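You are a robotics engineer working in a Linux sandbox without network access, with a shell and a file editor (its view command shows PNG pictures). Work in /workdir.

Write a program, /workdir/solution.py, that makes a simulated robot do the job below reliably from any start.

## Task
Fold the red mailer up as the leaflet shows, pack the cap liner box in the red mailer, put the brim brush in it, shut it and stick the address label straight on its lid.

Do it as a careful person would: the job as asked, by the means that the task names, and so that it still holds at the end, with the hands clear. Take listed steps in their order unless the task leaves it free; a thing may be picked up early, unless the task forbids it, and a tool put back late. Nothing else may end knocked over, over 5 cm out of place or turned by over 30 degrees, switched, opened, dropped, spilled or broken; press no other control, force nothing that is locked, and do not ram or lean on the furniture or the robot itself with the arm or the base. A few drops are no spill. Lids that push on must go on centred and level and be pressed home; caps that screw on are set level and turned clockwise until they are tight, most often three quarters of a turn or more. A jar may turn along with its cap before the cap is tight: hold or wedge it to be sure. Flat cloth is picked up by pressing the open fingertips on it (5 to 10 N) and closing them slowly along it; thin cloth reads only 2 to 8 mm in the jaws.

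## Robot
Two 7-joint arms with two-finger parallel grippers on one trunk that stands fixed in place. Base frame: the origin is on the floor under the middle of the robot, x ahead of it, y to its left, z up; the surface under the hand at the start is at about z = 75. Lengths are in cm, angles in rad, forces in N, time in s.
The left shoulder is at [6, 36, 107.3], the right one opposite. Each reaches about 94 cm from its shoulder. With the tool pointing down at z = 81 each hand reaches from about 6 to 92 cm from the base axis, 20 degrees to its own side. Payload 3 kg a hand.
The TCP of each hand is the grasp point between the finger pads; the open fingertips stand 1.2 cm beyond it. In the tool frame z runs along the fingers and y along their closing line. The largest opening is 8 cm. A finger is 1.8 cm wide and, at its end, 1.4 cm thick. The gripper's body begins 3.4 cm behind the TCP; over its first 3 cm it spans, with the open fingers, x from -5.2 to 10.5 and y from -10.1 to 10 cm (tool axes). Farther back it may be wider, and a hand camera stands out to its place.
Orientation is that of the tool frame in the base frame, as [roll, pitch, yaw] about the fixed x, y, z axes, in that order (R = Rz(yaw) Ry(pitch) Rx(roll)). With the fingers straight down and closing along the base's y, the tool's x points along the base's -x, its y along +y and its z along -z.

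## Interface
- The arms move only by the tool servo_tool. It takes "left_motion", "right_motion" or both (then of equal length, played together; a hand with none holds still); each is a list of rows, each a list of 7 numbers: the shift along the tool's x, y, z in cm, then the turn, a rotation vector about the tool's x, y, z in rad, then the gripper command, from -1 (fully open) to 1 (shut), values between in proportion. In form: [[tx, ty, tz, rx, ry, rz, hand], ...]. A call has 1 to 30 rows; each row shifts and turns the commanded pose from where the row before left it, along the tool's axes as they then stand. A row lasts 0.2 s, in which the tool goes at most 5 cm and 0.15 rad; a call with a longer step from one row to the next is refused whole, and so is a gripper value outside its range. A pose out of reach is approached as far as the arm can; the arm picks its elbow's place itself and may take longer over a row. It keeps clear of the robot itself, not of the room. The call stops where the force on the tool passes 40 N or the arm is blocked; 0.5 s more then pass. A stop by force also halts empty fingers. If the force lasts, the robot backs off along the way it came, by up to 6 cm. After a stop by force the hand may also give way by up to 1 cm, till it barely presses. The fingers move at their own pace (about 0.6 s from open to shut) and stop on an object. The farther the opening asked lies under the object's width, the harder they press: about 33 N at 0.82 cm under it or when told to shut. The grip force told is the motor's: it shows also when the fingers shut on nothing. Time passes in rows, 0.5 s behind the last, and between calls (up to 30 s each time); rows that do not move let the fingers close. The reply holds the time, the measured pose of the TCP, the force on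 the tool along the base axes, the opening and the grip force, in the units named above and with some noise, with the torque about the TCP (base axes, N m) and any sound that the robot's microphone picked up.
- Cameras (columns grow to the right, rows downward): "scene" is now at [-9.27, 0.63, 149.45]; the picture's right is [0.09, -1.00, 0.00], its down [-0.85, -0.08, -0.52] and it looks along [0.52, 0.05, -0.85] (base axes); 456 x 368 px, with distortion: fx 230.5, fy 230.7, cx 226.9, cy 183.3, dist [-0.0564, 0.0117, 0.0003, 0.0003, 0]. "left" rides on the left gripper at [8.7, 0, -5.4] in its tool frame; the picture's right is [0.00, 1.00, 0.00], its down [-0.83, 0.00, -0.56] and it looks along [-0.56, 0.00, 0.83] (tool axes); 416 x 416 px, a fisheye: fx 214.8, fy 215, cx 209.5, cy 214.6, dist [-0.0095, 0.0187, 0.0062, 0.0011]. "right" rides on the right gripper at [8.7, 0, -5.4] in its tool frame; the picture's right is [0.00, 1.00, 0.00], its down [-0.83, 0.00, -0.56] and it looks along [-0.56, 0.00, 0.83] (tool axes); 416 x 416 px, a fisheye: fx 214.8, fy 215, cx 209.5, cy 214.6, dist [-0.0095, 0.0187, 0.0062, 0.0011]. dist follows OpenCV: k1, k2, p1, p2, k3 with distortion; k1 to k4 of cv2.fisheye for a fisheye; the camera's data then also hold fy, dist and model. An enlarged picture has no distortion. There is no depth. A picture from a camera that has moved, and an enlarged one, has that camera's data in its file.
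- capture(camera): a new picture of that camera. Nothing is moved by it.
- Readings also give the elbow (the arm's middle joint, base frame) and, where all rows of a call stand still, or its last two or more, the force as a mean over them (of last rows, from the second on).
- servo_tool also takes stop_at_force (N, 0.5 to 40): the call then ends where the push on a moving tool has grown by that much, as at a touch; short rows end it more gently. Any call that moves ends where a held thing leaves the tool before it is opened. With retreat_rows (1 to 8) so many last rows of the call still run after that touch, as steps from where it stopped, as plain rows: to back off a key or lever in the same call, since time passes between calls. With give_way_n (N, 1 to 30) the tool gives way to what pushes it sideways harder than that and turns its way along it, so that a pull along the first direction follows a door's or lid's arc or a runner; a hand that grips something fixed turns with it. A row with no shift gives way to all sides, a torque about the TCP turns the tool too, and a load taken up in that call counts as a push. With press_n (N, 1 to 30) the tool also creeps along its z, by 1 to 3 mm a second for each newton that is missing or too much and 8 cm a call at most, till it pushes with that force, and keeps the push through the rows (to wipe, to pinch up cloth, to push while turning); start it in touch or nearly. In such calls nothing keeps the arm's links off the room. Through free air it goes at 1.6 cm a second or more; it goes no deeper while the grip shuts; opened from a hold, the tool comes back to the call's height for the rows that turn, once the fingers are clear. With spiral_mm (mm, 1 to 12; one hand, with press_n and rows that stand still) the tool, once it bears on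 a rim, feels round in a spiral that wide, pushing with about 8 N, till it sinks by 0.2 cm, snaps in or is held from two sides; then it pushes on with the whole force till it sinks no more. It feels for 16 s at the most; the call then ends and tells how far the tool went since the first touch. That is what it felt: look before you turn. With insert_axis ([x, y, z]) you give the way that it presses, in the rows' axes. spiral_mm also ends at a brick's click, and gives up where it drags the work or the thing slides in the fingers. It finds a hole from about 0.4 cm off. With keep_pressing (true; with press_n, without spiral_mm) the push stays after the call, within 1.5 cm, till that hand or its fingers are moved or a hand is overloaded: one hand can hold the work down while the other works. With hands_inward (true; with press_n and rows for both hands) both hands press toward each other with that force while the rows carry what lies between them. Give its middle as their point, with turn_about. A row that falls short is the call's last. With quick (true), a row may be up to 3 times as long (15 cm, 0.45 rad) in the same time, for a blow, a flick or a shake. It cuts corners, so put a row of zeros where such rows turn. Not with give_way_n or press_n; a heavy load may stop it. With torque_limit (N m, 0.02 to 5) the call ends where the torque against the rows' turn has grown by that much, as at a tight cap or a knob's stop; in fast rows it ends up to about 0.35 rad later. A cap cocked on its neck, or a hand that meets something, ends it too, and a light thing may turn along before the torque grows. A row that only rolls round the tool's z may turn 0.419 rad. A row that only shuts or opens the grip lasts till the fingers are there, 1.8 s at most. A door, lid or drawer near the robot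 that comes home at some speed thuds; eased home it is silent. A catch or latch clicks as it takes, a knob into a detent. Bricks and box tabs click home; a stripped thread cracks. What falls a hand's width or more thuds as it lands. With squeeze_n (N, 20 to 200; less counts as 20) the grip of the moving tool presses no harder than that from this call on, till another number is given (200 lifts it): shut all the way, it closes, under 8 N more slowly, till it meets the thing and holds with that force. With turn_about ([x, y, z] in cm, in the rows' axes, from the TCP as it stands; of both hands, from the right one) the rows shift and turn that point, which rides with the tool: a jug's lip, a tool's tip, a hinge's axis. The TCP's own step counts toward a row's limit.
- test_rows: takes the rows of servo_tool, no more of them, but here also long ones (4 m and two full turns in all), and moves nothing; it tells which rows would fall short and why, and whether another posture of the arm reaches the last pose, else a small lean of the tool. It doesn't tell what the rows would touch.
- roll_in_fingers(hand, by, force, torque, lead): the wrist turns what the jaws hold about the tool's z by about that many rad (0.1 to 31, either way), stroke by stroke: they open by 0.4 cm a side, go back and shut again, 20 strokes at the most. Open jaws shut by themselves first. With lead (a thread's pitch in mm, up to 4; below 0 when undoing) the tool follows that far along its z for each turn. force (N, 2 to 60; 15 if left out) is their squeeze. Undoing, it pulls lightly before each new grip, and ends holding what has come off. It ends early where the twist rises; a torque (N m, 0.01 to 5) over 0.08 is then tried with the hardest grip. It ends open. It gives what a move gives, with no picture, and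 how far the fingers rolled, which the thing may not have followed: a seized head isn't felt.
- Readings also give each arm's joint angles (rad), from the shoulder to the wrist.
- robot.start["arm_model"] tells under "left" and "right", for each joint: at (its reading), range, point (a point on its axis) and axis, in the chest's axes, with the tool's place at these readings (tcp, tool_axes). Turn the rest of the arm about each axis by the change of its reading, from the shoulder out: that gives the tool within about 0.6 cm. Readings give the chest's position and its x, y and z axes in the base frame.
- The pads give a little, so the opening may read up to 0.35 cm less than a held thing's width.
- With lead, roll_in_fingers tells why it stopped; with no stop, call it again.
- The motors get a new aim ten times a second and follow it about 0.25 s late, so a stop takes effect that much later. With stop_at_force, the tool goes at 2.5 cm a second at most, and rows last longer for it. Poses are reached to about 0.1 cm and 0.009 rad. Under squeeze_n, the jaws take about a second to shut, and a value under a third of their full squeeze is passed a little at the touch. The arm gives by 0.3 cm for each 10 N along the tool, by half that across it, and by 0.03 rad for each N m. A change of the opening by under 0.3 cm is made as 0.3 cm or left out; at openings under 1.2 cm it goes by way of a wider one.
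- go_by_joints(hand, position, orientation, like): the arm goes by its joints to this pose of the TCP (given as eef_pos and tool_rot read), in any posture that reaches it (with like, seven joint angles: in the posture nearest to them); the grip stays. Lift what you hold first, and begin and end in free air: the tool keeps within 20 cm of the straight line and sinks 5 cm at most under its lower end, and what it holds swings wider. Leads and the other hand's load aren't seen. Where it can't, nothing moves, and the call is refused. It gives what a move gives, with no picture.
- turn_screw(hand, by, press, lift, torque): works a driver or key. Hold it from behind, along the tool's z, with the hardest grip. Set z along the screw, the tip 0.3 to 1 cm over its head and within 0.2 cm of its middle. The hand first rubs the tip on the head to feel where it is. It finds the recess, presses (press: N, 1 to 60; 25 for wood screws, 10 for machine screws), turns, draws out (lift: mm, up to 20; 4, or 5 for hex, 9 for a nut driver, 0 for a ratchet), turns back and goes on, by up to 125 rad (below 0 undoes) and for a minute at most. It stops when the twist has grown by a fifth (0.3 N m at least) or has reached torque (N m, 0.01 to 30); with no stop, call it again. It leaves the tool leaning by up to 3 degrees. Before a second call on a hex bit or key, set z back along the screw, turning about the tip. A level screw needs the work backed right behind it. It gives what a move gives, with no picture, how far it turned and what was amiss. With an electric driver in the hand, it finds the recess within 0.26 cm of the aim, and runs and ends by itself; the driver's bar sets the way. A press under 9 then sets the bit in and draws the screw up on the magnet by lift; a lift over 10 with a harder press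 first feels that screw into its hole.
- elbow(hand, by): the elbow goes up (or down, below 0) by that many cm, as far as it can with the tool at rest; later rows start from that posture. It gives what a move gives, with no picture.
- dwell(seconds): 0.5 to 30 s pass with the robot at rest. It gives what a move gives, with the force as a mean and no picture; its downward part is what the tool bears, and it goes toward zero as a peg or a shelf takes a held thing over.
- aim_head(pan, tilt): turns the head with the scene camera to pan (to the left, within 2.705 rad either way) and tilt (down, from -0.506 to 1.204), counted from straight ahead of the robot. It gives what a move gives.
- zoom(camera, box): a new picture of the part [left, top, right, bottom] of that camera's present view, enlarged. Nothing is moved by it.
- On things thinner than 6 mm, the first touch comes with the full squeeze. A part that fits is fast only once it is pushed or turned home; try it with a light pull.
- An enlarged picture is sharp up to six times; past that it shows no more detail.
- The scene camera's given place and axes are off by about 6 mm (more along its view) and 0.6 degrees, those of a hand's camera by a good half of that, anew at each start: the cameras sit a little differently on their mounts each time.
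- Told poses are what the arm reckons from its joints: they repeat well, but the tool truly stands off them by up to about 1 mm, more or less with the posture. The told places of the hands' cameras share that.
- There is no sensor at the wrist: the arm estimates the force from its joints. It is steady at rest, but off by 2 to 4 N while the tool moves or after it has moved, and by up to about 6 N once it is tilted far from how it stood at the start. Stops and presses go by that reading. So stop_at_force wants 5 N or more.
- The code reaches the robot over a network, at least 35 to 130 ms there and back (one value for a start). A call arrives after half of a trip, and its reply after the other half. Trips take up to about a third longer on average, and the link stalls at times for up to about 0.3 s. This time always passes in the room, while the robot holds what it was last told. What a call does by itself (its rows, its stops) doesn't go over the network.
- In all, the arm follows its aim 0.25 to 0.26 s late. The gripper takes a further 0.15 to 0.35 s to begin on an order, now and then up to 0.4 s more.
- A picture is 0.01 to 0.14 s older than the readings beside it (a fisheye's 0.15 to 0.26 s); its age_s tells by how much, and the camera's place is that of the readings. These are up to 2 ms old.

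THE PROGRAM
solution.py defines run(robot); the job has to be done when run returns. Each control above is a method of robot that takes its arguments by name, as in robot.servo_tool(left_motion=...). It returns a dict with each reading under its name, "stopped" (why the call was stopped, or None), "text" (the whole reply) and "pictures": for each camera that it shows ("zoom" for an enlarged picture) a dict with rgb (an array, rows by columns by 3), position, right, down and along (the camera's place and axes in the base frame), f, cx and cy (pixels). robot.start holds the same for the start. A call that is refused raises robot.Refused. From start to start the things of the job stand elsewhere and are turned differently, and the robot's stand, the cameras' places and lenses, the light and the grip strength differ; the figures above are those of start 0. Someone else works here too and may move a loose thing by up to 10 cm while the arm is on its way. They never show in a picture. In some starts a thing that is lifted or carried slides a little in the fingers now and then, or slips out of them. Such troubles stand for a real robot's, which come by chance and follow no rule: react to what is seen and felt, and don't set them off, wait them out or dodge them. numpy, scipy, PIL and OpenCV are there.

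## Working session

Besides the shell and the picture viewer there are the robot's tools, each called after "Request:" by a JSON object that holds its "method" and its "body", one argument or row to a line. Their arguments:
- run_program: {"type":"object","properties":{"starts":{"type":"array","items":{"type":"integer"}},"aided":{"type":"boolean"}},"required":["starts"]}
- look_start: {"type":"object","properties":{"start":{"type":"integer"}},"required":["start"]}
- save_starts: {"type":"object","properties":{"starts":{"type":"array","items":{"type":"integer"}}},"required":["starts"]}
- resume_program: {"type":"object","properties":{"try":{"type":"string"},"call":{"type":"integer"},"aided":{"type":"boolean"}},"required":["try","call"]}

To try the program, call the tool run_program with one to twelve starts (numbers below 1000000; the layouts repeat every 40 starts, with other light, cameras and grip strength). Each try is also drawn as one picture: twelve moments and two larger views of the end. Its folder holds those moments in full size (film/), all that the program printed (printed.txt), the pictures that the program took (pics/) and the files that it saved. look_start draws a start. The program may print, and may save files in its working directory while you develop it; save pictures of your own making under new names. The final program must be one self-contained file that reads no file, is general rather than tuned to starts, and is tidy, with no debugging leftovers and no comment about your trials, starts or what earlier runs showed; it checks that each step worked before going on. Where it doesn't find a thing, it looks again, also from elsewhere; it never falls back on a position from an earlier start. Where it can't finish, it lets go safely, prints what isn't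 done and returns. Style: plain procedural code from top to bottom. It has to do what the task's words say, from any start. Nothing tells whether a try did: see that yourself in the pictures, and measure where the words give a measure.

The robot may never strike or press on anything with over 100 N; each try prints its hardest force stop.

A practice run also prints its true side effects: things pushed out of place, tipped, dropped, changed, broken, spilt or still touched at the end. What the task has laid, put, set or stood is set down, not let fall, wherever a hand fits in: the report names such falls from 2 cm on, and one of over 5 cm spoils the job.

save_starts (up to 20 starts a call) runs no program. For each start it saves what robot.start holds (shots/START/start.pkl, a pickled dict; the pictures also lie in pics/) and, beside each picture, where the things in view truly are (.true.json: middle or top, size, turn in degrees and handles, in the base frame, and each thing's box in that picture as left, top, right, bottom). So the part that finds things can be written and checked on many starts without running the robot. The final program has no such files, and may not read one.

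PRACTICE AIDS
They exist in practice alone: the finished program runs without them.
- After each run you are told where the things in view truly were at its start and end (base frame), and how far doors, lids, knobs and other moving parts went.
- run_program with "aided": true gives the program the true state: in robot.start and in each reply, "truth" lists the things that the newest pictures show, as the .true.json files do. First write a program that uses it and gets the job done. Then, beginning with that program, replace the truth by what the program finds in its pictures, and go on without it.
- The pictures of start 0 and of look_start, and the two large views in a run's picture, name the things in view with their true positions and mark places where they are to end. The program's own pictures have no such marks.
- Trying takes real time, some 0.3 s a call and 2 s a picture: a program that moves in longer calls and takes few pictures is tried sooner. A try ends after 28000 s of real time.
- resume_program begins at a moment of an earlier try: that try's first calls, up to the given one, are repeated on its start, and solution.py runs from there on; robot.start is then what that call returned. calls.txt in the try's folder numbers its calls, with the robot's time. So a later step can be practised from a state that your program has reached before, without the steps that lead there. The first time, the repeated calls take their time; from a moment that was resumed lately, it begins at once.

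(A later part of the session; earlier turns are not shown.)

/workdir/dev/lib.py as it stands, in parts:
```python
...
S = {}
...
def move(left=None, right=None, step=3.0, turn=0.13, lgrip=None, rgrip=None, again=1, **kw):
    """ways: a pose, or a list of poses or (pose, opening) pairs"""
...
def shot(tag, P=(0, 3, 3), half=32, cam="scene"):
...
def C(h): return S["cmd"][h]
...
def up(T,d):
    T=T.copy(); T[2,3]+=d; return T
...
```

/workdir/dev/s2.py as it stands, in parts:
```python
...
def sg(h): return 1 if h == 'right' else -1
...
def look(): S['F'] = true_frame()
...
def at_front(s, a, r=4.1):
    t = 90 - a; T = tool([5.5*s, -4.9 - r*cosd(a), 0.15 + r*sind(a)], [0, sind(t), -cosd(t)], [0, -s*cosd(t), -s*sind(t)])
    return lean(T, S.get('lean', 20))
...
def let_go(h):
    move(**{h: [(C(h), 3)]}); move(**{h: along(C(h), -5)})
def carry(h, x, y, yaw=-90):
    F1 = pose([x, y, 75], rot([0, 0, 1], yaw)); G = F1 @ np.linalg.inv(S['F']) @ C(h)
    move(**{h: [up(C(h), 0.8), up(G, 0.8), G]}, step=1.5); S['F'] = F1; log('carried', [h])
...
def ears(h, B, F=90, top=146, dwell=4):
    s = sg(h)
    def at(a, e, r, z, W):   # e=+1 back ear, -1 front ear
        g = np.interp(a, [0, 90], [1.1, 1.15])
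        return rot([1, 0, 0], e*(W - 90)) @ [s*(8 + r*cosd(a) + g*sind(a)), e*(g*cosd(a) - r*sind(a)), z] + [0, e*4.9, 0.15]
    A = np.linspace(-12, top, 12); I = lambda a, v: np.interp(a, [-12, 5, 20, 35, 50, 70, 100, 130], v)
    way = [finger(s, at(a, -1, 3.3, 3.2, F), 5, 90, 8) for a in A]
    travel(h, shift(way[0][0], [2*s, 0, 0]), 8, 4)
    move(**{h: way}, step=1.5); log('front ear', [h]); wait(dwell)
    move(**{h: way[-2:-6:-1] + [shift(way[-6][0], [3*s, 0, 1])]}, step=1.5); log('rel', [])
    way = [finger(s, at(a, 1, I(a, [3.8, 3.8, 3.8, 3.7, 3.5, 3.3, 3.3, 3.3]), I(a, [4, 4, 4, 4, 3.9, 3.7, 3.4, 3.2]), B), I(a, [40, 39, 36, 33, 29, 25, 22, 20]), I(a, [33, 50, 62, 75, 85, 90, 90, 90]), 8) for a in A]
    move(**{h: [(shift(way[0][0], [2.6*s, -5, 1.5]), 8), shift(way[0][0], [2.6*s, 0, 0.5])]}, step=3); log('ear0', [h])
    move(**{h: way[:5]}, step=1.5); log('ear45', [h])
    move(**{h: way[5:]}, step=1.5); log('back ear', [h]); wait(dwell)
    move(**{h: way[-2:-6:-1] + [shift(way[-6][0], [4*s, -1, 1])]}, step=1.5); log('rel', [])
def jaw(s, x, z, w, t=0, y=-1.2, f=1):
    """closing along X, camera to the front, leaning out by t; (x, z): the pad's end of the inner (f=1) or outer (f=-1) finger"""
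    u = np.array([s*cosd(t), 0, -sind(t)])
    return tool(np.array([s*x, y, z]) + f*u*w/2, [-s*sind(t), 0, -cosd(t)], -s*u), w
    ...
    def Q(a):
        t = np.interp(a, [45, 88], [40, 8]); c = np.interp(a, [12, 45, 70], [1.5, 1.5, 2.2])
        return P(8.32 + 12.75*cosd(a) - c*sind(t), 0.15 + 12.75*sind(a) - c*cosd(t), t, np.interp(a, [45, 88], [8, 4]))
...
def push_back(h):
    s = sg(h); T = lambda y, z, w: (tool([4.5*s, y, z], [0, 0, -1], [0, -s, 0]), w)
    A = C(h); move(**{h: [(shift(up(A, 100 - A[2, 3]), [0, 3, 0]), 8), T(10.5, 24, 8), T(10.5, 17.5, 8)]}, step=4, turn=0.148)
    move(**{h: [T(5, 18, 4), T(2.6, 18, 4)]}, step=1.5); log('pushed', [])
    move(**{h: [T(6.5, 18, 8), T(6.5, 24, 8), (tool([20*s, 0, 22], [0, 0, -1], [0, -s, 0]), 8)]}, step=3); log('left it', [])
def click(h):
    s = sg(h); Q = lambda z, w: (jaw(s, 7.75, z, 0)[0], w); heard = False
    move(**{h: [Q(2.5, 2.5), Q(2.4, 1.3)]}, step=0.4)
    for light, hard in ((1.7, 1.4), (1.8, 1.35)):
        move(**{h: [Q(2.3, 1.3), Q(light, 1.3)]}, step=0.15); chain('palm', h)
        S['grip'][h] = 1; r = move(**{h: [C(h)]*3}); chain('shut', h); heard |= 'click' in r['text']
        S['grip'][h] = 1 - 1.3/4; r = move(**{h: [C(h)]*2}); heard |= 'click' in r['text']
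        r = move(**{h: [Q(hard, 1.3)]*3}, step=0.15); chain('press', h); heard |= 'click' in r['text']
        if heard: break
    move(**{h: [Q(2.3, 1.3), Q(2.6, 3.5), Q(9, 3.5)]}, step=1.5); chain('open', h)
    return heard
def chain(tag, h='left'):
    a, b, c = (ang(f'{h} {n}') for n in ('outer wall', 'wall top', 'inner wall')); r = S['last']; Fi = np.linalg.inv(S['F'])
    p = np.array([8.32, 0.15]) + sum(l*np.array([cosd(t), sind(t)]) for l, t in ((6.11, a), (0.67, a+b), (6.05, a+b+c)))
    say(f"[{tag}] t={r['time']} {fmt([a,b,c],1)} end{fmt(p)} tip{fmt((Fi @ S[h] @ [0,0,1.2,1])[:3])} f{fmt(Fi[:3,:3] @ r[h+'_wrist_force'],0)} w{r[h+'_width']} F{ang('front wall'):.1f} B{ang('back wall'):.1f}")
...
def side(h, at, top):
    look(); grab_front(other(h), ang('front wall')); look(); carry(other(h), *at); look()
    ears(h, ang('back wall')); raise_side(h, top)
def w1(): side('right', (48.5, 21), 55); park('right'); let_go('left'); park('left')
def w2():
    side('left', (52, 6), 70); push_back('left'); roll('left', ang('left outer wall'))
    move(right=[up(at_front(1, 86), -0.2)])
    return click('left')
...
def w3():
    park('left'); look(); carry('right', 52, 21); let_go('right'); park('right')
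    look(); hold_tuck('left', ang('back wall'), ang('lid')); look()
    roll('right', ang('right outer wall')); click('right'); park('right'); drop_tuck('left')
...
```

```bash
/workdir/lastn 3 | sed -E 's/ w[0-9.]*//g; s/t=[0-9.]* //' | cut -c1-170
```

```text
== 057_start20 38 107.4 s dwe
layout 20 edge 45.0 bl -9.9
[at] @[56.0, 14.3, 75.1] -59.0 t0 
plan ((-12.55, 5.07), (12.55, -5.07), 1) [62.0, 28.0]
[at] @[52.9, 14.1, 75.2] -86.0 t0 
[hold] L tip[-6.01, 4.28, 0.53] f[0.7, -5.6, 18.4] @[52.9, 14.1, 75.2] -86.0 t0 
[pinch] R tip[5.45, -6.51, 3.53] f[-1.3, 2.7, 1.2] @[53.4, 14.1, 75.1] -85.0 t0 F=58 Lw=1 LFe=1 LBe=1 Lo=1
[hold] L tip[-9.98, 16.19, 0.54] f[0.5, -7.4, 16.0] @[53.2, 14.1, 75.1] -86.0 t0 F=60 LFe=1 LBe=1
  !! right hand out of reach, approached as far as the arm can row 20 (row 20: the arm is stretched; short by 0.4 cm and 0.035 rad)
  drift right [-1.72, -0.13, 0.85] 0.100 f11 t=30.6
[swing] L tip[-10.04, 16.53, 0.58] f[0.2, 1.3, 14.0] R tip[5.51, 7.66, 13.43] f[-2.9, -4.2, 9.6]  <right hand out of reach, approached as far as the arm can: row 20 (row 
  !! right hand out of reach, approached as far as the arm can row 1 (row 1: the arm is stretched; short by 1.0 cm and 0.052 rad)
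  drift right [9.67, 0.67, 1.42] 0.719 f10 t=31.3
[swung]  <right hand out of reach, approached as far as the arm can: row 1 (row 1: the arm is stretched; short by 1.0 cm and 0.052 rad)>@[58.5, 14.3, 80.0] -84.0 t88 F=32
[down] R tip[5.32, -6.33, 3.49] f[3.8, -4.5, 18.6] @[53.7, 14.1, 75.1] -87.0 t0 F=58 B=42 LFe=-3 Lo=1
  drift right [0.7, 0.24, 0.34] 0.025 f18 t=42.4
[Ftop] R tip[5.3, -3.05, 3.91] f[0.3, 1.2, 18.4] @[53.7, 14.2, 75.1] -87.0 t0 F=107 B=42 LFe=-3 Lo=1
  drift right [-0.44, 0.19, 0.17] 0.013 f1 t=47.4
  drift right [0.04, -0.37, -0.97] 0.027 f1 t=48.4
[let go] @[48.8, 13.5, 76.5] -86.0 t15 F=44 B=41 LFe=-3 LBe=1 Lo=0
[hold] R tip[17.4, 0.05, 0.83] f[3.0, -10.4, 24.8] @[48.9, 13.7, 76.7] -85.0 t18 F=44 B=41 Ro=-1 Rt=-4 Ri=3
[F] L tip[1.51, -1.86, 2.95] f[-4.0, -12.9, 11.6] R tip[17.44, 0.66, 0.7] f[-1.6, 5.9, 14.2] @[54.1, 14.2, 76.5] -100.0 t16 F=89 B=40 LFe=-3 RFe=8 Lo=1 Rt=-5 Ri=4
[Frel] @[54.1, 14.2, 76.7] -99.0 t17 F=53 B=40 LFe=-3 RFe=1 Lo=1 Ro=-3 Rt=-4 Ri=5
[B] L tip[-0.49, -2.93, 16.14] f[0.7, -0.2, 0.5] @[54.0, 14.2, 76.7] -99.0 t17 F=53 B=40 LFe=-3 RFe=1 Lo=1 Ro=-3 Rt=-4 Ri=5
[slid] L tip[1.5, 3.9, 4.75] f[0.9, -0.7, -0.6] @[54.0, 14.2, 76.7] -99.0 t17 F=53 B=40 LFe=-3 RFe=1 LBe=1 Lo=1 Ro=-3 Rt=-4 Ri=5
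[Btop] L tip[1.56, 1.53, 3.09] f[0.9, 3.6, 6.2] R tip[17.51, 0.56, 0.66] f[1.3, 2.9, 15.3] @[53.8, 14.2, 76.5] -99.0 t16 F=46 B=40 LFe=-3 RFe=1 LBe=1 Lo=4 Rt=-6 Ri=4
[Brel] @[53.8, 14.2, 76.6] -99.0 t17 F=46 B=40 RFe=1 Rt=-6 Ri=5
[rest] @[54.3, 14.1, 78.4] -99.0 t40 F=46 B=40 LFe=-3 RFe=1 Rt=-2 Ri=1
== 057_start3 38 110.8 s dwe
layout 3 edge 35.0 bl -1.9
[at] @[49.7, 20.3, 75.1] -111.0 t0 
plan ((-7.2, 19.9), (12.55, -5.07), 1) [69.0, 11.0]
[at] @[43.3, 21.1, 75.2] -95.0 t0 
[hold] L tip[-6.03, 4.32, 0.55] f[1.0, -5.2, 20.2] @[43.3, 21.1, 75.2] -95.0 t0 
  drift right [-0.28, 0.03, 0.07] 0.006 f4 t=19.6
  drift right [0.26, -0.01, 0.07] 0.004 f4 t=21.8
[pinch] R tip[5.49, -6.33, 3.4] f[-3.1, 0.0, 1.8] @[43.6, 21.1, 75.1] -94.0 t0 F=61 Lw=1 LFe=1 LBe=1 Lo=1
[hold] L tip[-9.99, 16.23, 0.59] f[0.9, -5.8, 17.4] @[43.7, 20.9, 75.2] -95.0 t0 F=61 LFe=1 LBe=1
[swing] L tip[-10.05, 16.42, 0.6] f[0.4, 0.0, 15.1] R tip[5.61, 9.08, 12.89] f[-2.9, -3.9, 7.1] @[49.5, 20.3, 80.0] -94.0 t96 F=30 B=96 LBe=1 Lo=-7
[swung] @[45.9, 20.7, 79.3] -94.0 t51 F=26 B=49 lid=2 LBe=1
[down] R tip[5.48, -6.66, 3.38] f[-0.7, 0.3, 5.0] @[43.5, 20.9, 75.1] -96.0 t0 F=60 B=40 LFe=-1
[Ftop] R tip[5.49, -3.87, 3.73] f[0.7, -1.4, 6.1] @[43.2, 21.0, 75.1] -95.0 t0 F=108 B=40 lid=2 LFe=-1
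  drift right [-0.11, 0.04, 0.12] 0.014 f1 t=48.9
  drift right [0.09, -0.05, -0.25] 0.007 f1 t=49.9
[let go] @[43.4, 20.9, 75.1] -96.0 t0 F=54 B=40 LFe=-1
  drift right [0.0, -0.02, 0.79] 0.004 f18 t=53.9
[hold] R tip[17.53, 0.0, 0.59] f[2.4, -4.8, 17.5] @[43.4, 20.9, 75.2] -96.0 t0 F=54 B=40
[F] L tip[1.49, -1.68, 3.19] f[0.4, -7.2, 16.6] R tip[17.45, 0.13, 0.59] f[1.1, -2.8, 15.0] @[43.8, 20.9, 75.1] -97.0 t0 F=142 B=40 lid=1 LFe=-8 RFe=-8 LBe=1
[Frel] @[43.8, 21.0, 75.2] -97.0 t0 F=85 B=40 LFe=-8 RFe=-8
[B] L tip[-0.54, -2.98, 16.15] f[-0.1, 0.7, -0.7] @[43.7, 21.0, 75.2] -96.0 t0 F=85 B=114 lid=8 tuck=0 RFe=-8
[slid] L tip[1.55, 3.86, 4.83] f[0.2, 2.1, -0.4] @[44.3, 20.9, 75.2] -98.0 t0 F=85 B=122 lid=3 RFe=-8 LBe=1
[Btop] L tip[1.51, 1.92, 3.61] f[-0.9, 13.9, 22.2] R tip[17.36, 0.09, 0.57] f[-0.2, -0.4, 15.6] @[43.9, 20.9, 75.1] -97.0 t0 F=85 B=143 lid=3 RFe=-8 LBe=-8 RBe=-8
[Brel] @[44.0, 20.9, 75.2] -97.0 t0 F=82 B=85 lid=2 tuck=0 RFe=-8 RBe=-12
  drift right [-0.03, 0.04, -0.67] 0.002 f2 t=107.2
[rest] @[44.0, 20.8, 75.2] -98.0 t0 F=82 B=85 lid=2 tuck=0 RFe=-8 RBe=-12
== 057_start7 48 131.2 s dwe
layout 7 edge 50.0 bl -0.9
[at] @[67.1, 25.5, 75.1] 54.0 t0 
plan ((7.2, 19.9), (-12.55, -5.07), 0.2) [74.0, 35.0]
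[at] @[58.7, 23.5, 75.2] 26.0 t0 
plan ((12.55, 5.07), (-12.55, -5.07), 0.2) [66.0, 14.0]
[at] @[57.0, 23.1, 75.2] 4.0 t0 Lo=-1
plan ((12.55, 5.07), (-12.55, -5.07), 0.2) [68.0, 5.0]
[at] @[56.9, 23.3, 75.2] -13.0 t0 Lo=-1
plan ((-12.55, 5.07), (12.55, -5.07), 1) [80.0, 20.0]
  stopped: stopped in row 10 (left hand): the force on the tool passed its limit at 40 29.0
[at] @[57.9, 23.1, 75.2] -86.0 t0 RFe=1 LBe=1
[hold] L tip[-6.0, 4.37, 0.52] f[-1.8, -3.8, 20.6] @[57.9, 23.1, 75.2] -86.0 t0 RFe=1 LBe=1
[pinch] R tip[5.56, -6.47, 3.49] f[1.0, 3.2, 1.7] @[58.3, 23.1, 75.1] -85.0 t0 F=60 Lw=1 LFe=1 RFe=1 LBe=1 Lo=1
[hold] L tip[-10.08, 16.22, 0.56] f[-1.4, -5.2, 16.5] @[58.2, 23.0, 75.1] -86.0 t0 F=60 LFe=1 RFe=1 LBe=1
  !! right hand out of reach, approached as far as the arm can row 16 (row 16: the arm is stretched; short by 0.7 cm and 0.035 rad)
  drift right [-6.31, -0.61, 0.98] 0.412 f3 t=53.6
[swing] L tip[-10.11, 16.46, 0.56] f[-2.8, 0.4, 16.4] R tip[5.67, 3.4, 13.44] f[-2.3, -1.8, 1.3]  <right hand out of reach, approached as far as the arm can: row 16 (row 
  !! right hand out of reach, approached as far as the arm can row 1 (row 1: the arm is stretched; short by 1.3 cm and 0.087 rad)
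  drift right [5.08, 0.19, 1.54] 0.405 f3 t=54.4
[swung]  <right hand out of reach, approached as far as the arm can: row 1 (row 1: the arm is stretched; short by 1.3 cm and 0.087 rad)>@[62.0, 23.1, 79.9] -85.0 t72 F=29
[down] R tip[5.32, -6.29, 3.53] f[5.1, -0.9, 8.4] @[58.6, 23.2, 75.1] -87.0 t0 F=60 B=30 LFe=1 RFe=1 LBe=1 Lo=0
  drift right [0.31, 0.18, 0.34] 0.014 f8 t=64.7
[Ftop] R tip[5.33, -3.45, 3.92] f[0.4, 0.4, 8.1] @[58.2, 23.2, 75.2] -87.0 t0 F=108 B=30 LFe=1 RFe=1
  drift right [-0.1, 0.13, 0.25] 0.017 f4 t=69.6
  drift right [0.06, -0.15, -0.85] 0.017 f5 t=70.6
[let go] @[58.2, 23.2, 75.2] -87.0 t0 F=54 B=30 tuck=1 LFe=1 RFe=1
  drift right [0.02, 0.02, 0.78] 0.005 f15 t=74.5
[hold] R tip[17.48, 0.03, 0.58] f[3.1, -3.4, 14.7] @[58.2, 23.2, 75.2] -87.0 t0 F=54 B=30 RFe=1
[F] L tip[1.5, -1.56, 3.19] f[0.0, -5.4, 13.2] R tip[17.43, 0.18, 0.6] f[0.6, 0.2, 13.0] @[59.0, 23.2, 75.1] -88.0 t0 F=141 B=30 LFe=-7 RFe=-7 LBe=1
[Frel] @[58.9, 23.2, 75.2] -88.0 t0 F=84 B=30 LFe=-4 RFe=-4
  !! left hand out of reach, approached as far as the arm can row 11 (row 11: joint 1 at its end (1 is at the shoulder); short by 1.9 cm and 0.14 rad)
  drift left [-2.21, 8.46, 12.66] 0.130 f2 t=103.2
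[B] L tip[-0.53, -2.94, 16.22] f[0.0, 2.1, -0.1] @[58.9, 23.2, 75.2] -88.0 t0 F=84 B=27 LFe=-4 RFe=-4
[slid] L tip[1.52, 3.92, 4.79] f[0.9, 0.5, 1.0] @[58.9, 23.2, 75.2] -88.0 t0 F=84 B=27 RFe=-4 LBe=1
[Btop] L tip[1.49, 1.35, 2.79] f[0.6, 1.3, -0.3] R tip[17.43, 0.17, 0.6] f[-0.3, 1.0, 12.4] @[58.9, 23.2, 75.2] -88.0 t0 F=84 B=27 LFe=-4 RFe=-4 LBe=1
[Brel] @[58.9, 23.2, 75.2] -88.0 t0 F=84 B=27 tuck=1 RFe=-4
  drift right [-0.08, -0.07, -0.68] 0.001 f2 t=127.7
[rest] @[58.8, 23.1, 75.2] -88.0 t0 F=84 B=27 RFe=-4
07:32:52
```

```bash
cd /workdir/dev; python3 - <<'EOF'
s=open('s2.py').read()
s=s.replace("side('right', (48.5, 21), 55)","side('right', (max(S['edge'] + 6.5, 46), S['bl'] + 32), 55)")
s=s.replace("side('left', (52, 6), 70); push_back('left');","side('left', (max(S['edge'] + 6.5, 52), S['bl'] + 17), 70); push_back('left');")
s=s.replace("carry('right', 52, 21); let_go('right')","carry('right', max(S['edge'] + 6.5, 50), S['bl'] + 28); let_go('right')")
s=s.replace("A = np.linspace(-12, top, 12)","A = np.linspace(-20, top, 13)")
s=s.replace("move(right=[up(at_front(1, 86), -0.2)])","move(right=[up(at_front(1, 87), -0.1)])")
i=s.index("def click(h)"); j=s.index("def chain(")
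s=s[:i]+'''def click(h):
    s = sg(h); Q = lambda z, w: (jaw(s, 7.75, z, 0)[0], w); heard = False
    move(**{h: [Q(2.5, 2.5), Q(2.4, 1.3)]}, step=0.4)
    for w, hard in ((1.02, 1.4), (0.96, 1.3), (1.06, 1.25)):
        move(**{h: [Q(2.25, 1.6)]*2}); S['grip'][h] = 1 - w/4; move(**{h: [C(h)]*3}); chain('shut', h)
        r = move(**{h: [Q(hard, w)]*4}, step=0.15); chain('press', h); heard |= 'click' in r['text']
        if heard: break
        move(**{h: [Q(2.25, w)]}, step=0.3)
    move(**{h: [Q(2.2, 1.3), Q(2.6, 3.5), Q(9, 3.5)]}, step=1.5); chain('open', h)
    return heard
'''+s[j:]
s=s.replace("T(2.6, 18, 4)]}","T(2.0, 18, 4)]}")
open('s2.py','w').write(s)
EOF
cat > e11.py <<'EOF'
def main():
    S['edge']=35; S['bl']=-1.9
    look(); w1(); ok = w2(); shot('w2')
    if ok: w3(); shot('w3')
EOF
./mk s2.py e11.py
```

```text
(no output)
```

Request:
{"method": "resume_program", "body": {
  "try": "057_start3",
  "call": 38,
  "aided": true
}}

```text
start 3: the program ran to its end; ended at 299 s after 86 calls; force stops 1, the hardest at 40 N; side effects: none; picture: runs/058_start3/film.png
truly, at the start (base frame, cm): red mailer middle [49.7, 20.3, 75.1], turned -111.0 degrees; cap liner box middle [52.3, -9.6, 76.6], turned -84.0 degrees; red mailer inside top [50.1, 20.2, 75.3], turned -111.0 degrees; brim brush middle [44.9, -10.5, 76.7], turned -84.0 degrees; address label middle [63.3, -8.4, 83.3], turned -84.0 degrees; red mailer left outer wall middle [53.9, 30.9, 75.1], turned to -0.0 degrees (shut 90.0, open 0.0); cap brush middle [65.9, -32.8, 76.6], turned -62.0 degrees; red mailer left wall top middle [55.2, 34.1, 75.1], turned to -0.0 degrees (shut 90.0, open 0.0); red mailer left back ear middle [60.7, 26.9, 75.1], turned to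 0.0 degrees (shut 90.0, open 0.0); red mailer left front ear middle [46.2, 32.6, 75.1], turned to -0.0 degrees (shut 90.0, open 0.0); red mailer left inner wall middle [56.4, 37.1, 75.1], turned to -0.0 degrees (shut 90.0, open 0.0); red mailer back wall middle [57.2, 17.4, 75.1], turned to -0.0 degrees (shut 90.0, open 0.0); label feeder middle [67.3, -8.0, 79.5], turned -84.0 degrees; red mailer front wall middle [42.4, 23.2, 75.1], turned to 0.0 degrees (shut 90.0, open 0.0); red mailer left lid wing middle [67.8, 23.3, 75.1], turned to 0.0 degrees (shut 90.0, open 0.0); parcel board middle [57.8, -9.0, 75.4], turned -84.0 degrees
truly, at the end (base frame, cm): red mailer middle [50.3, 26.3, 75.1], turned -90.0 degrees; cap liner box middle [52.9, -6.9, 76.6], turned -97.0 degrees; red mailer inside top [50.7, 26.3, 75.3], turned -90.0 degrees; brim brush middle [44.7, -6.7, 76.7], turned -91.0 degrees; address label middle [63.3, -6.9, 83.3], turned -91.0 degrees; red mailer right lid wing middle [55.1, 16.9, 86.0], turned to 0.2 degrees (shut 90.0, open 0.0); red mailer left lid wing middle [55.2, 35.7, 86.0], turned to 0.1 degrees (shut 90.0, open 0.0); red mailer right wall top middle [50.3, 18.3, 81.3], turned to 86.7 degrees (shut 90.0, open 0.0); red mailer right front ear middle [47.5, 18.3, 78.1], turned to 89.4 degrees (shut 90.0, open 0.0); red mailer right outer wall middle [50.3, 18.0, 78.2], turned to 89.5 degrees (shut 90.0, open 0.0); red mailer tuck flap middle [55.1, 26.3, 93.4], turned to -0.9 degrees (shut 90.0, open 0.0); red mailer right inner wall middle [50.3, 18.7, 78.3], turned to 92.6 degrees (shut 90.0, open 0.0); red mailer left wall top middle [50.4, 34.3, 81.3], turned to 84.0 degrees (shut 90.0, open 0.0); red mailer right back ear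 middle [53.0, 18.3, 78.1], turned to 89.4 degrees (shut 90.0, open 0.0); red mailer lid middle [55.2, 26.3, 86.0], turned to 1.2 degrees (shut 90.0, open 0.0); red mailer left outer wall middle [50.4, 34.7, 78.2], turned to 89.6 degrees (shut 90.0, open 0.0)
truly, parts that move: red mailer left outer wall turns from 90 (shut) to 0 (open) degrees: -0 at the start, -6.6 to 90.5 on the way, 89.6 at the end; red mailer left wall top turns from 90 (shut) to 0 (open) degrees: -0 at the start, -0 to 88.6 on the way, 84 at the end; red mailer left back ear turns from 90 (shut) to 0 (open) degrees: 0 at the start, -28.8 to 148 on the way, 89.4 at the end; red mailer left front ear turns from 90 (shut) to 0 (open) degrees: -0 at the start, -21 to 150.9 on the way, 89.4 at the end; red mailer left inner wall turns from 90 (shut) to 0 (open) degrees: -0 at the start, -0 to 108.5 on the way, 95.3 at the end; red mailer back wall turns from 90 (shut) to 0 (open) degrees: -0 at the start, -0 to 148.8 on the way, 89.6 at the end; red mailer front wall turns from 90 (shut) to 0 (open) degrees: 0 at the start, 0 to 145.8 on the way, 89.4 at the end; red mailer left lid wing turns from 90 (shut) to 0 (open) degrees: 0 at the start, 0 to 1.3 on the way, 0.1 at the end
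```

```bash
/workdir/last | awk '/\[pushed\]/{p=1} p||/drift|stopp|STOP|!!|rest/' | sed -E 's/ (LFe|RFe|LBe|RBe)=(8[5-9]|90)//g' | cut -c1-190
```

```text
[rest] t=158.6 @[46.0, 30.1, 75.2] -90.0 t0 F=90 B=77 LFe=-8 LBe=-8 RBe=82 Ro=21 Rt=1 Ri=1
  drift right [-0.03, 0.02, 0.26] 0.007 f4 t=172.5
  drift right [-0.07, -0.04, -0.28] 0.007 f2 t=208.1
[rest] t=215.9 @[52.1, 15.1, 75.2] -90.0 t1 F=89 B=74 RBe=82 Lo=30 Lt=1 Li=1 Ro=20 Rt=1 Ri=1
[pushed] t=222.1 @[51.9, 15.2, 75.2] -89.0 t0 F=89 B=84 lid=11 tuck=7 RBe=82 Ro=20 Rt=1 Ri=1
[left it] t=224.7 @[52.1, 15.1, 75.2] -90.0 t1 F=89 B=84 lid=2 LBe=84 RBe=82 Ro=20 Rt=1 Ri=1
[up] t=232.7 L tip[-11.06, -1.13, 9.07] f[-3.1, 1.9, -1.0] w7.93 @[52.1, 15.0, 75.2] -90.0 t0 F=89 RBe=82 Lo=90 Lt=34 Li=12 Ro=20 Rt=1
[over] t=234.1 L tip[-8.79, -1.16, 6.57] f[-1.0, 0.8, 1.6] w7.97 @[52.1, 15.0, 75.2] -90.0 t0 F=89 RBe=82 Lo=90 Lt=79 Li=11 Ro=20 Rt=1
[cage] t=236.8 L tip[-7.15, -1.16, 3.3] f[0.0, 1.5, 0.3] w2.72 @[52.0, 15.1, 75.2] -90.0 t0 F=90 B=83 RBe=82 Lo=90 Lt=89 Li=61 Ro=20
  !! right hand out of reach, approached as far as the arm can row 1 (row 1: the arm would meet the other arm; short by 0.3 cm and 0.035 rad)
  drift right [0.34, -0.05, 0.16] 0.037 f2 t=237.6
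  stopped: stopped in row 3 (left hand): the held thing left the tool; the commanded p 241.8
[shut] t=243.1 [90.0, 74.9, 104.2] end[7.58, 0.39] tip[-7.76, -1.18, 2.21] f[-1.0, 2.0, -0.0] w1.1 F89.2 B82.8
  >> heard: click
[press] t=245.5 [89.8, 84.0, 95.2] end[7.57, 0.28] tip[-7.76, -1.13, 1.81] f[-1.0, 2.0, 10.0] w1.14 F89.1 B87.8
[open] t=247.5 [89.5, 84.0, 95.3] end[7.58, 0.29] tip[-7.74, -1.25, 8.93] f[0.0, 1.0, -1.0] w3.54 F89.3 B87.8
   shot w2: @[52.1, 15.0, 75.2] -90.0 t0 F=89 RBe=82 Lo=90 Lt=84 Li=95 Ro=20 Rt=1
  drift right [0.09, -0.14, 0.0] 0.002 f1 t=253.3
[carried] t=253.3 R tip[5.59, -4.92, 4.3] f[-0.5, -0.6, -0.1] w0.29 @[50.0, 26.1, 75.2] -90.0 t0 F=89 B=88 lid=1 tuck=1 RBe=82 Ro=20 Rt=1 Ri=1
[tuck] t=261.6 L tip[-4.21, 5.2, 18.73] f[0.5, -1.3, -0.7] w0.29 @[50.0, 26.1, 75.2] -90.0 t0 B=88 lid=1 Lo=90 Lt=84 Li=95 Ri=1
  stopped: stopped in row 17 (right hand): the force on the tool passed its limit at 4 265.9
[up] t=270.9 R tip[10.98, -1.26, 9.04] f[1.2, 0.8, 2.1] w7.99 @[50.1, 26.5, 75.3] -90.0 t1 F=89 B=89 Ro=81 Rt=51 Ri=12
[over] t=272.3 R tip[8.8, -1.21, 6.59] f[1.2, 0.6, 1.7] w7.97 @[50.1, 26.5, 75.3] -90.0 t1 F=89 B=89 Ro=90 Rt=79 Ri=11
[cage] t=274.3 R tip[7.17, -1.23, 3.37] f[1.3, 0.1, 3.4] w2.75 @[50.2, 26.1, 75.2] -90.0 t0 F=89 B=89 lid=1 Ro=89 Rt=99 Ri=50
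  drift right [-0.03, 0.16, 0.56] 0.014 f12 t=276.7
[shut] t=278.1 [90.4, 81.4, 84.5] end[6.18, 0.48] tip[7.58, -1.23, 2.81] f[2.0, -3.0, 12.0] w1.75 F89.3 B89.2
  drift right [-0.0, 0.16, 1.33] 0.012 f36 t=281.3
[press] t=281.3 [90.4, 80.8, 85.5] end[6.22, 0.47] tip[7.58, -1.19, 2.73] f[7.0, -8.0, 34.0] w1.76 F89.3 B89.2
  drift right [0.12, 0.06, 0.23] 0.011 f1 t=284.8
  stopped: stopped in row 3 (right hand): the held thing left the tool; the commanded  286.5
[shut] t=288.0 [89.9, 77.9, 101.9] end[7.64, 0.35] tip[7.72, -1.08, 2.48] f[1.0, -1.0, 1.0] w0.97 F89.3 B89.5
  >> heard: click
  drift right [0.08, 0.08, 0.52] 0.010 f11 t=290.8
[press] t=290.8 [90.3, 85.3, 94.3] end[7.61, 0.26] tip[7.67, -1.11, 1.82] f[2.0, 0.0, 11.0] w1.01 F89.4 B89.5
  drift right [-0.03, -0.09, -0.55] 0.012 f2 t=292.8
[open] t=292.8 [89.5, 86.7, 92.6] end[7.58, 0.26] tip[7.85, -1.24, 8.45] f[-1.0, -0.0, -1.0] w3.5 F89.4 B89.5
  drift left [0.06, 0.09, 0.24] 0.004 f2 t=299.1
   shot w3: @[50.3, 26.3, 75.1] -90.0 t0 lid=1 tuck=-1 Lo=90 Lt=84 Ro=90 Rt=87 Ri=93
124 299.2 s zoom
07:48:49
```

```bash
cd /workdir/dev; ls; cat lib.py
```

```text
dr
dry.py
e1.py
e10.py
e11.py
e2.py
e3.py
e4.py
e5.py
e6.py
e7.py
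e8.py
e9.py
geo.py
lay.pkl
lay.py
lay0.png
lay1.png
laytab.py
lib.py
mk
ortho.png
reach.py
s1.py
s2.py
sim.py
survey.py
t1.py
t2.py
t3.py
ts
v1.py
v2.py
v3.py
import time, re
import cv2
import numpy as np
from scipy.spatial.transform import Rotation as Rot
from PIL import Image

S = {}
class Halt(Exception): pass
SIDES = ("left", "right")

def unit(v):
    v = np.asarray(v, float)
    return v / np.linalg.norm(v)

def rot(axis, deg):
    return Rot.from_rotvec(unit(axis) * np.radians(deg)).as_matrix()

def pose(p, R):
    T = np.eye(4); T[:3, :3] = R; T[:3, 3] = p
    return T

def axes(z, y):
    z = unit(z); y = np.asarray(y, float); y = unit(y - z * (y @ z))
    return np.column_stack([np.cross(y, z), y, z])

def note(r):
    S["last"] = r
    for line in r.get("text", "").split("\n"):
        if "click" in line or "thud" in line or "crack" in line: say("  >>", line[:100])
    for h in SIDES:
        if h + "_eef_pos" in r:
            S[h] = pose(r[h + "_eef_pos"], Rot.from_euler("xyz", r[h + "_tool_rot"]).as_matrix())
    for t in r.get("truth", []) or []:
        S.setdefault("truth", {})[t["name"]] = t
    return r

def begin(robot):
    S["robot"] = robot
    note(robot.start)
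    S["cmd"] = {h: S[h].copy() for h in SIDES}
    S["grip"] = {h: float(np.clip(1 - robot.start[h + "_width"] / 4, -1, 1)) if robot.start[h + "_gripper_force"] < 10 else 1.0 for h in SIDES}

def between(A, B, s):
    w = Rot.from_matrix(A[:3, :3].T @ B[:3, :3]).as_rotvec()
    return pose(A[:3, 3] + s * (B[:3, 3] - A[:3, 3]), A[:3, :3] @ Rot.from_rotvec(w * s).as_matrix())

def gap(A, B):
    return np.linalg.norm(A[:3, 3] - B[:3, 3]), Rot.from_matrix(A[:3, :3].T @ B[:3, :3]).magnitude()

def row(A, B, g):
    D = np.linalg.inv(A) @ B
    return [*map(float, D[:3, 3]), *map(float, Rot.from_matrix(D[:3, :3]).as_rotvec()), float(g)]

def move(left=None, right=None, step=3.0, turn=0.13, lgrip=None, rgrip=None, again=1, **kw):
    """ways: a pose, or a list of poses or (pose, opening) pairs"""
    ways = {}
    for h, w, g in (("left", left, lgrip), ("right", right, rgrip)):
        if g is not None:
            S["grip"][h] = 1 - g / 4
            if w is None: w = S["cmd"][h]
        if w is not None:
            w = w if isinstance(w, list) else [w]
            ways[h] = []; g = S["grip"][h]
            for p in w:
                if isinstance(p, tuple): p, g = p[0], 1 - p[1] / 4
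                ways[h].append((p, g))
    n = max(len(w) for w in ways.values())
    at = {h: (S['cmd'][h], S['grip'][h]) for h in ways}
    track = {h: [] for h in ways}
    for i in range(n):
        to = {h: w[min(i, len(w) - 1)] for h, w in ways.items()}
        k = max(max(int(np.ceil(max(gap(at[h][0], to[h][0])[0] / step, gap(at[h][0], to[h][0])[1] / turn) - 1e-6)) for h in ways), 1)
        for h in ways:
            track[h] += [(between(at[h][0], to[h][0], (j + 1) / k), at[h][1] + (to[h][1] - at[h][1]) * (j + 1) / k) for j in range(k)]
        at = to
    total = len(next(iter(track.values())))
    for i in range(0, total, 30):
        args = {}
        for h in ways:
            seq = [(S['cmd'][h], 0)] + track[h][i:i + 30]
            S['cmd'][h], S['grip'][h] = seq[-1]
            args[h + "_motion"] = [row(a[0], b[0], np.clip(b[1], -1, 1)) for a, b in zip(seq, seq[1:])]
        r = note(S["robot"].servo_tool(**args, **kw))
        for h in ways:
            odd = [k for k in r if k.startswith(h + " hand")]
            for k in odd: say("  !!", k, r[k][:90])
            e, a = gap(S[h], S["cmd"][h]); f = np.linalg.norm(r[h + "_wrist_force"])
            drift = e > 0.14 + 0.033 * f or a > 0.02 + 0.004 * f
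            if drift and not r["stopped"]: say(f"  drift {h} {fmt(S[h][:3,3]-S['cmd'][h][:3,3])} {a:.3f} f{f:.0f} t={r['time']}")
            if r["stopped"] or odd or drift or "press_n" in kw or "give_way_n" in kw:
                S["cmd"][h] = S[h].copy()
        if r["stopped"]:
            say("  stopped:", r["stopped"][:75], r["time"])
            if "stop_at_force" in kw or S.get("goon"): break
            if again == 0: log("STOP"); raise Halt
            k = re.search(r"row (\d+)", r["stopped"]); k = i + (int(k.group(1)) - 1 if k else 0)
            r2 = move(**{h: [(p, 4*(1 - g)) for p, g in track[h][k:]] for h in ways}, step=step, turn=turn, again=again - 1, **kw)
            r2["text"] += r["text"]
            return r2
    return r

def jump(h, T, like=None):
    kw = {} if like is None else {"like": list(map(float, like))}
    r = note(S["robot"].go_by_joints(hand=h, position=T[:3, 3].tolist(), orientation=Rot.from_matrix(T[:3, :3]).as_euler("xyz").tolist(), **kw))
    S["cmd"][h] = T.copy()
    return r

def snap(cam, box=None):
    if box is None:
        return note(S["robot"].capture(camera=cam))["pictures"][cam]
    return note(S["robot"].zoom(camera=cam, box=[int(b) for b in box]))["pictures"]["zoom"]

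def project(pic, P):
    P = np.asarray(P, float) - np.asarray(pic["position"])
    x, y, z = P @ np.asarray(pic["right"]), P @ np.asarray(pic["down"]), P @ np.asarray(pic["along"])
    if pic.get("model") == "fisheye":
        r = np.hypot(x, y) + 1e-9
        t = np.arctan2(r, z); k = pic["dist"]
        d = t * (1 + k[0] * t**2 + k[1] * t**4 + k[2] * t**6 + k[3] * t**8)
        u, v = d * x / r, d * y / r
    else:
        z = np.maximum(z, 1e-3)
        u, v = x / z, y / z
        if "dist" in pic:
            k1, k2, p1, p2, k3 = pic["dist"]
            q = np.minimum(u * u + v * v, 4)
            s = 1 + k1 * q + k2 * q * q + k3 * q**3
            u, v = u * s + 2 * p1 * u * v + p2 * (q + 2 * u * u), v * s + p1 * (q + 2 * v * v) + 2 * p2 * u * v
    return np.stack([pic["f"] * u + pic["cx"], pic.get("fy", pic["f"]) * v + pic["cy"]], -1)

def flat(pic, F, x0, x1, y0, y1, res, z=0.0):
    X, Y = np.meshgrid(np.arange(x0, x1, res), np.arange(y1, y0, -res))
    P = np.stack([X, Y, np.full_like(X, z)], -1) @ F[:3, :3].T + F[:3, 3]
    uv = project(pic, P).astype(np.float32)
    return cv2.remap(np.ascontiguousarray(pic["rgb"]), uv[..., 0], uv[..., 1], cv2.INTER_LINEAR)

def zoom_at(cam, pic, P, half):
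    u, v = project(pic, P)
    H, W = pic["rgb"].shape[:2]
    u = np.clip(u, half, W - half); v = np.clip(v, half, H - half)
    return snap(cam, [u - half, v - half, u + half, v + half])

def true_frame():
    m = S["truth"]["red mailer"]
    return pose([m["centre"][0], m["centre"][1], 75.0], rot([0, 0, 1], m["yaw"]))

DOWN = axes([0, 0, -1], [0, 1, 0])
def save(name, im):
    Image.fromarray(np.ascontiguousarray(im)).save(name)
def fmt(v, n=2):
    return np.round(np.asarray(v, float), n).tolist()

SHORT = {"front wall":"F","back wall":"B","lid":"lid","tuck flap":"tuck","left lid wing":"Lw","right lid wing":"Rw",
 "left front ear":"LFe","right front ear":"RFe","left back ear":"LBe","right back ear":"RBe","left outer wall":"Lo","left wall top":"Lt",
 "left inner wall":"Li","right outer wall":"Ro","right wall top":"Rt","right inner wall":"Ri"}
def angles():
    t = {x["name"]: x for x in S["last"].get("truth", []) or []}
    s = " ".join(f"{v}={t['red mailer '+k]['now']:.0f}" for k, v in SHORT.items() if "red mailer " + k in t and abs(t['red mailer '+k]['now'])>=0.5)
    m = t.get("red mailer")
    return (f"@{m['centre']} {m['yaw']} t{m.get('tilt')} " if m else "") + s
def log(tag, hands=SIDES):
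    r = S["last"]; Fi = np.linalg.inv(S["F"])
    s = f"[{tag}] t={r.get('time')} "
    for h in hands:
        if h + "_eef_pos" in r:
            tip = Fi @ S[h] @ [0, 0, 1.2, 1]
            s += f"{h[0].upper()} tip{fmt(tip[:3])} f{fmt(Fi[:3,:3] @ r[h + '_wrist_force'],1)} w{r[h+'_width']} "+(f"q{fmt(r[h+'_joint angles'],1)} " if S.get('q') and h+'_joint angles' in r else '')
    for k in r:
        if "reach" in k or "sound" in k or "heard" in k: s += f" <{k}: {r[k]}>"
    say(s + angles())
FILM = []
def shot(tag, P=(0, 3, 3), half=32, cam="scene"):
    if cam == "scene" and "scenepic" in S: pic = S["scenepic"]
    else:
        pic = snap(cam)
        if cam == "scene": S["scenepic"] = pic
    z = zoom_at(cam, pic, (S["F"] @ [*P, 1])[:3], half) if half else pic
    im = cv2.resize(np.ascontiguousarray(z["rgb"]), (456, 373))
    im = np.clip(im * (110 / np.median(im)), 0, 255).astype(np.uint8)
    cv2.putText(im, tag, (4, 16), 0, 0.55, (255, 255, 0), 1, cv2.LINE_AA)
    FILM.append(im)
    say(f"   shot {tag}: {angles()}")
    n = min(4, len(FILM)); ims = FILM + [np.zeros_like(im)] * (-len(FILM) % n)
    save("shots.jpg", np.vstack([np.hstack(ims[i:i + n]) for i in range(0, len(ims), n)]))
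def tool(tip, z, y):
    """tool pose from the fingertips' place and the tool axes in the mailer's frame"""
    R = axes(z, y)
    return S["F"] @ pose(np.asarray(tip, float) - 1.2 * R[:, 2], R)

def say(*a):
    with open("log.txt", "a") as f: print(*a, file=f)
def hold(h, n=8):
    r = move(**{h: [S["cmd"][h]] * 6}, press_n=n, keep_pressing=True)
    return r
def C(h): return S["cmd"][h]
def low(R):
    """how far the shut fingers' lowest corner lies below the middle of their tips (R: tool axes, z up)"""
    return 0.75 * abs(R[2, 0]) + 1.35 * abs(R[2, 1])
def ang(n): return S['truth']['red mailer '+n]['now']
def press_pose(x,y,z,ya,depth,w=0):
    R=axes(z,ya); l=0.75*abs(R[2,0])+(w/2+1.35)*abs(R[2,1])
    return tool([x,y,0.3+l-depth],z,ya)
def sind(a): return np.sin(np.radians(a))
def cosd(a): return np.cos(np.radians(a))
def up(T,d):
    T=T.copy(); T[2,3]+=d; return T
def along(T,d):
    T=T.copy(); T[:3,3]+=d*T[:3,2]; return T
def shift(T,v):
    T=T.copy(); T[:3,3]+=S['F'][:3,:3]@np.array(v,float); return T
def lift_off(h,d=8):
    move(**{h:[up(C(h),0.4),up(C(h),0.9),up(C(h),1.8),up(C(h),d)]})
def drag_to(h,x,y):
    F0=true_frame(); F1=pose([x,y,75],rot([0,0,1],-90))
    S['F']=F0; P=lambda d: press_pose(0,3,[0,0,-1],[-1,0,0],d)
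    move(**{h:[P(-8),P(-0.7)]}); move(**{h:[P(0.2)]},step=0.3); move(**{h:[C(h)]*2},press_n=15); log('drag0',[h])
    T=C(h).copy(); S['F']=F1; G=P(0); G[2,3]=T[2,3]; move(**{h:G},step=0.6,turn=0.05,press_n=15); log('drag1',[h])
    lift_off(h)
def W(a,r,x,off=0,t=None):  # tool along a front wall at angle a, tips r from the hinge; camera to the right
    t=90-a if t is None else t
    zz=np.array([0,sind(t),-cosd(t)]); u=np.array([0,cosd(t),sind(t)])
    return tool(np.array([x,-4.9-r*cosd(a),0.15+r*sind(a)])+off*u,zz,-u)
def crease(a0,top,r,x):
    def Q(a,t,w): return W(a,r,x,0,t),w
    way=[(W(a,r,x),0) for a in np.linspace(a0,125,8)]
    for s in np.linspace(0,1,8)[1:]:
        a=125+(top-125)*s; t=-35+30*s; g=a-90+t
        w=0.5+(6.1-r)*sind(g)+1.0*s
        T=shift(W(a,r,x,w/2,t),0.15*np.array([0,-sind(a),-cosd(a)]))
        way.append((T,w))
    move(right=way+[way[-1]]*5,step=1); log(f'crease{top}',['right'])
    out=[(shift(W(a,r+(top-a)*0.03,x,w/2+0.5,-5),0.15*np.array([0,-sind(a),-cosd(a)])),w+1) for a in np.linspace(top,top-50,6)]
    move(right=out+[up(out[-1][0],5)],step=0.7); log('rel',['right'])
def repinch(r,x):
    S['F']=true_frame(); a=ang('front wall')
    move(right=[W(a,8.5,x),W(a,r,x)],rgrip=3); move(right=[C('right')]*2,rgrip=0); log('pinch',['right'])
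    return a

def run(robot):
    begin(robot)
    try: main()
    except Halt: pass
def chain(tag, h='left'):
    a, b, c = (ang(f'{h} {n}') for n in ('outer wall', 'wall top', 'inner wall')); r = S['last']; Fi = np.linalg.inv(S['F'])
    p = np.array([8.32, 0.15]) + sum(l*np.array([cosd(t), sind(t)]) for l, t in ((6.11, a), (0.67, a+b), (6.05, a+b+c)))
    m = S['truth']['red mailer']
    say(f"[{tag}] t={r['time']} o{a} t{b} i{c} sum{a+b+c:.1f} end{fmt(p)} tip{fmt((Fi @ S[h] @ [0,0,1.2,1])[:3])} f{fmt(Fi[:3,:3] @ r[h+'_wrist_force'],0)} w{r[h+'_width']} g{r[h+'_gripper_force']} F{ang('front wall')} B{ang('back wall')} z{m['centre'][2]} tl{m.get('tilt')}")
```

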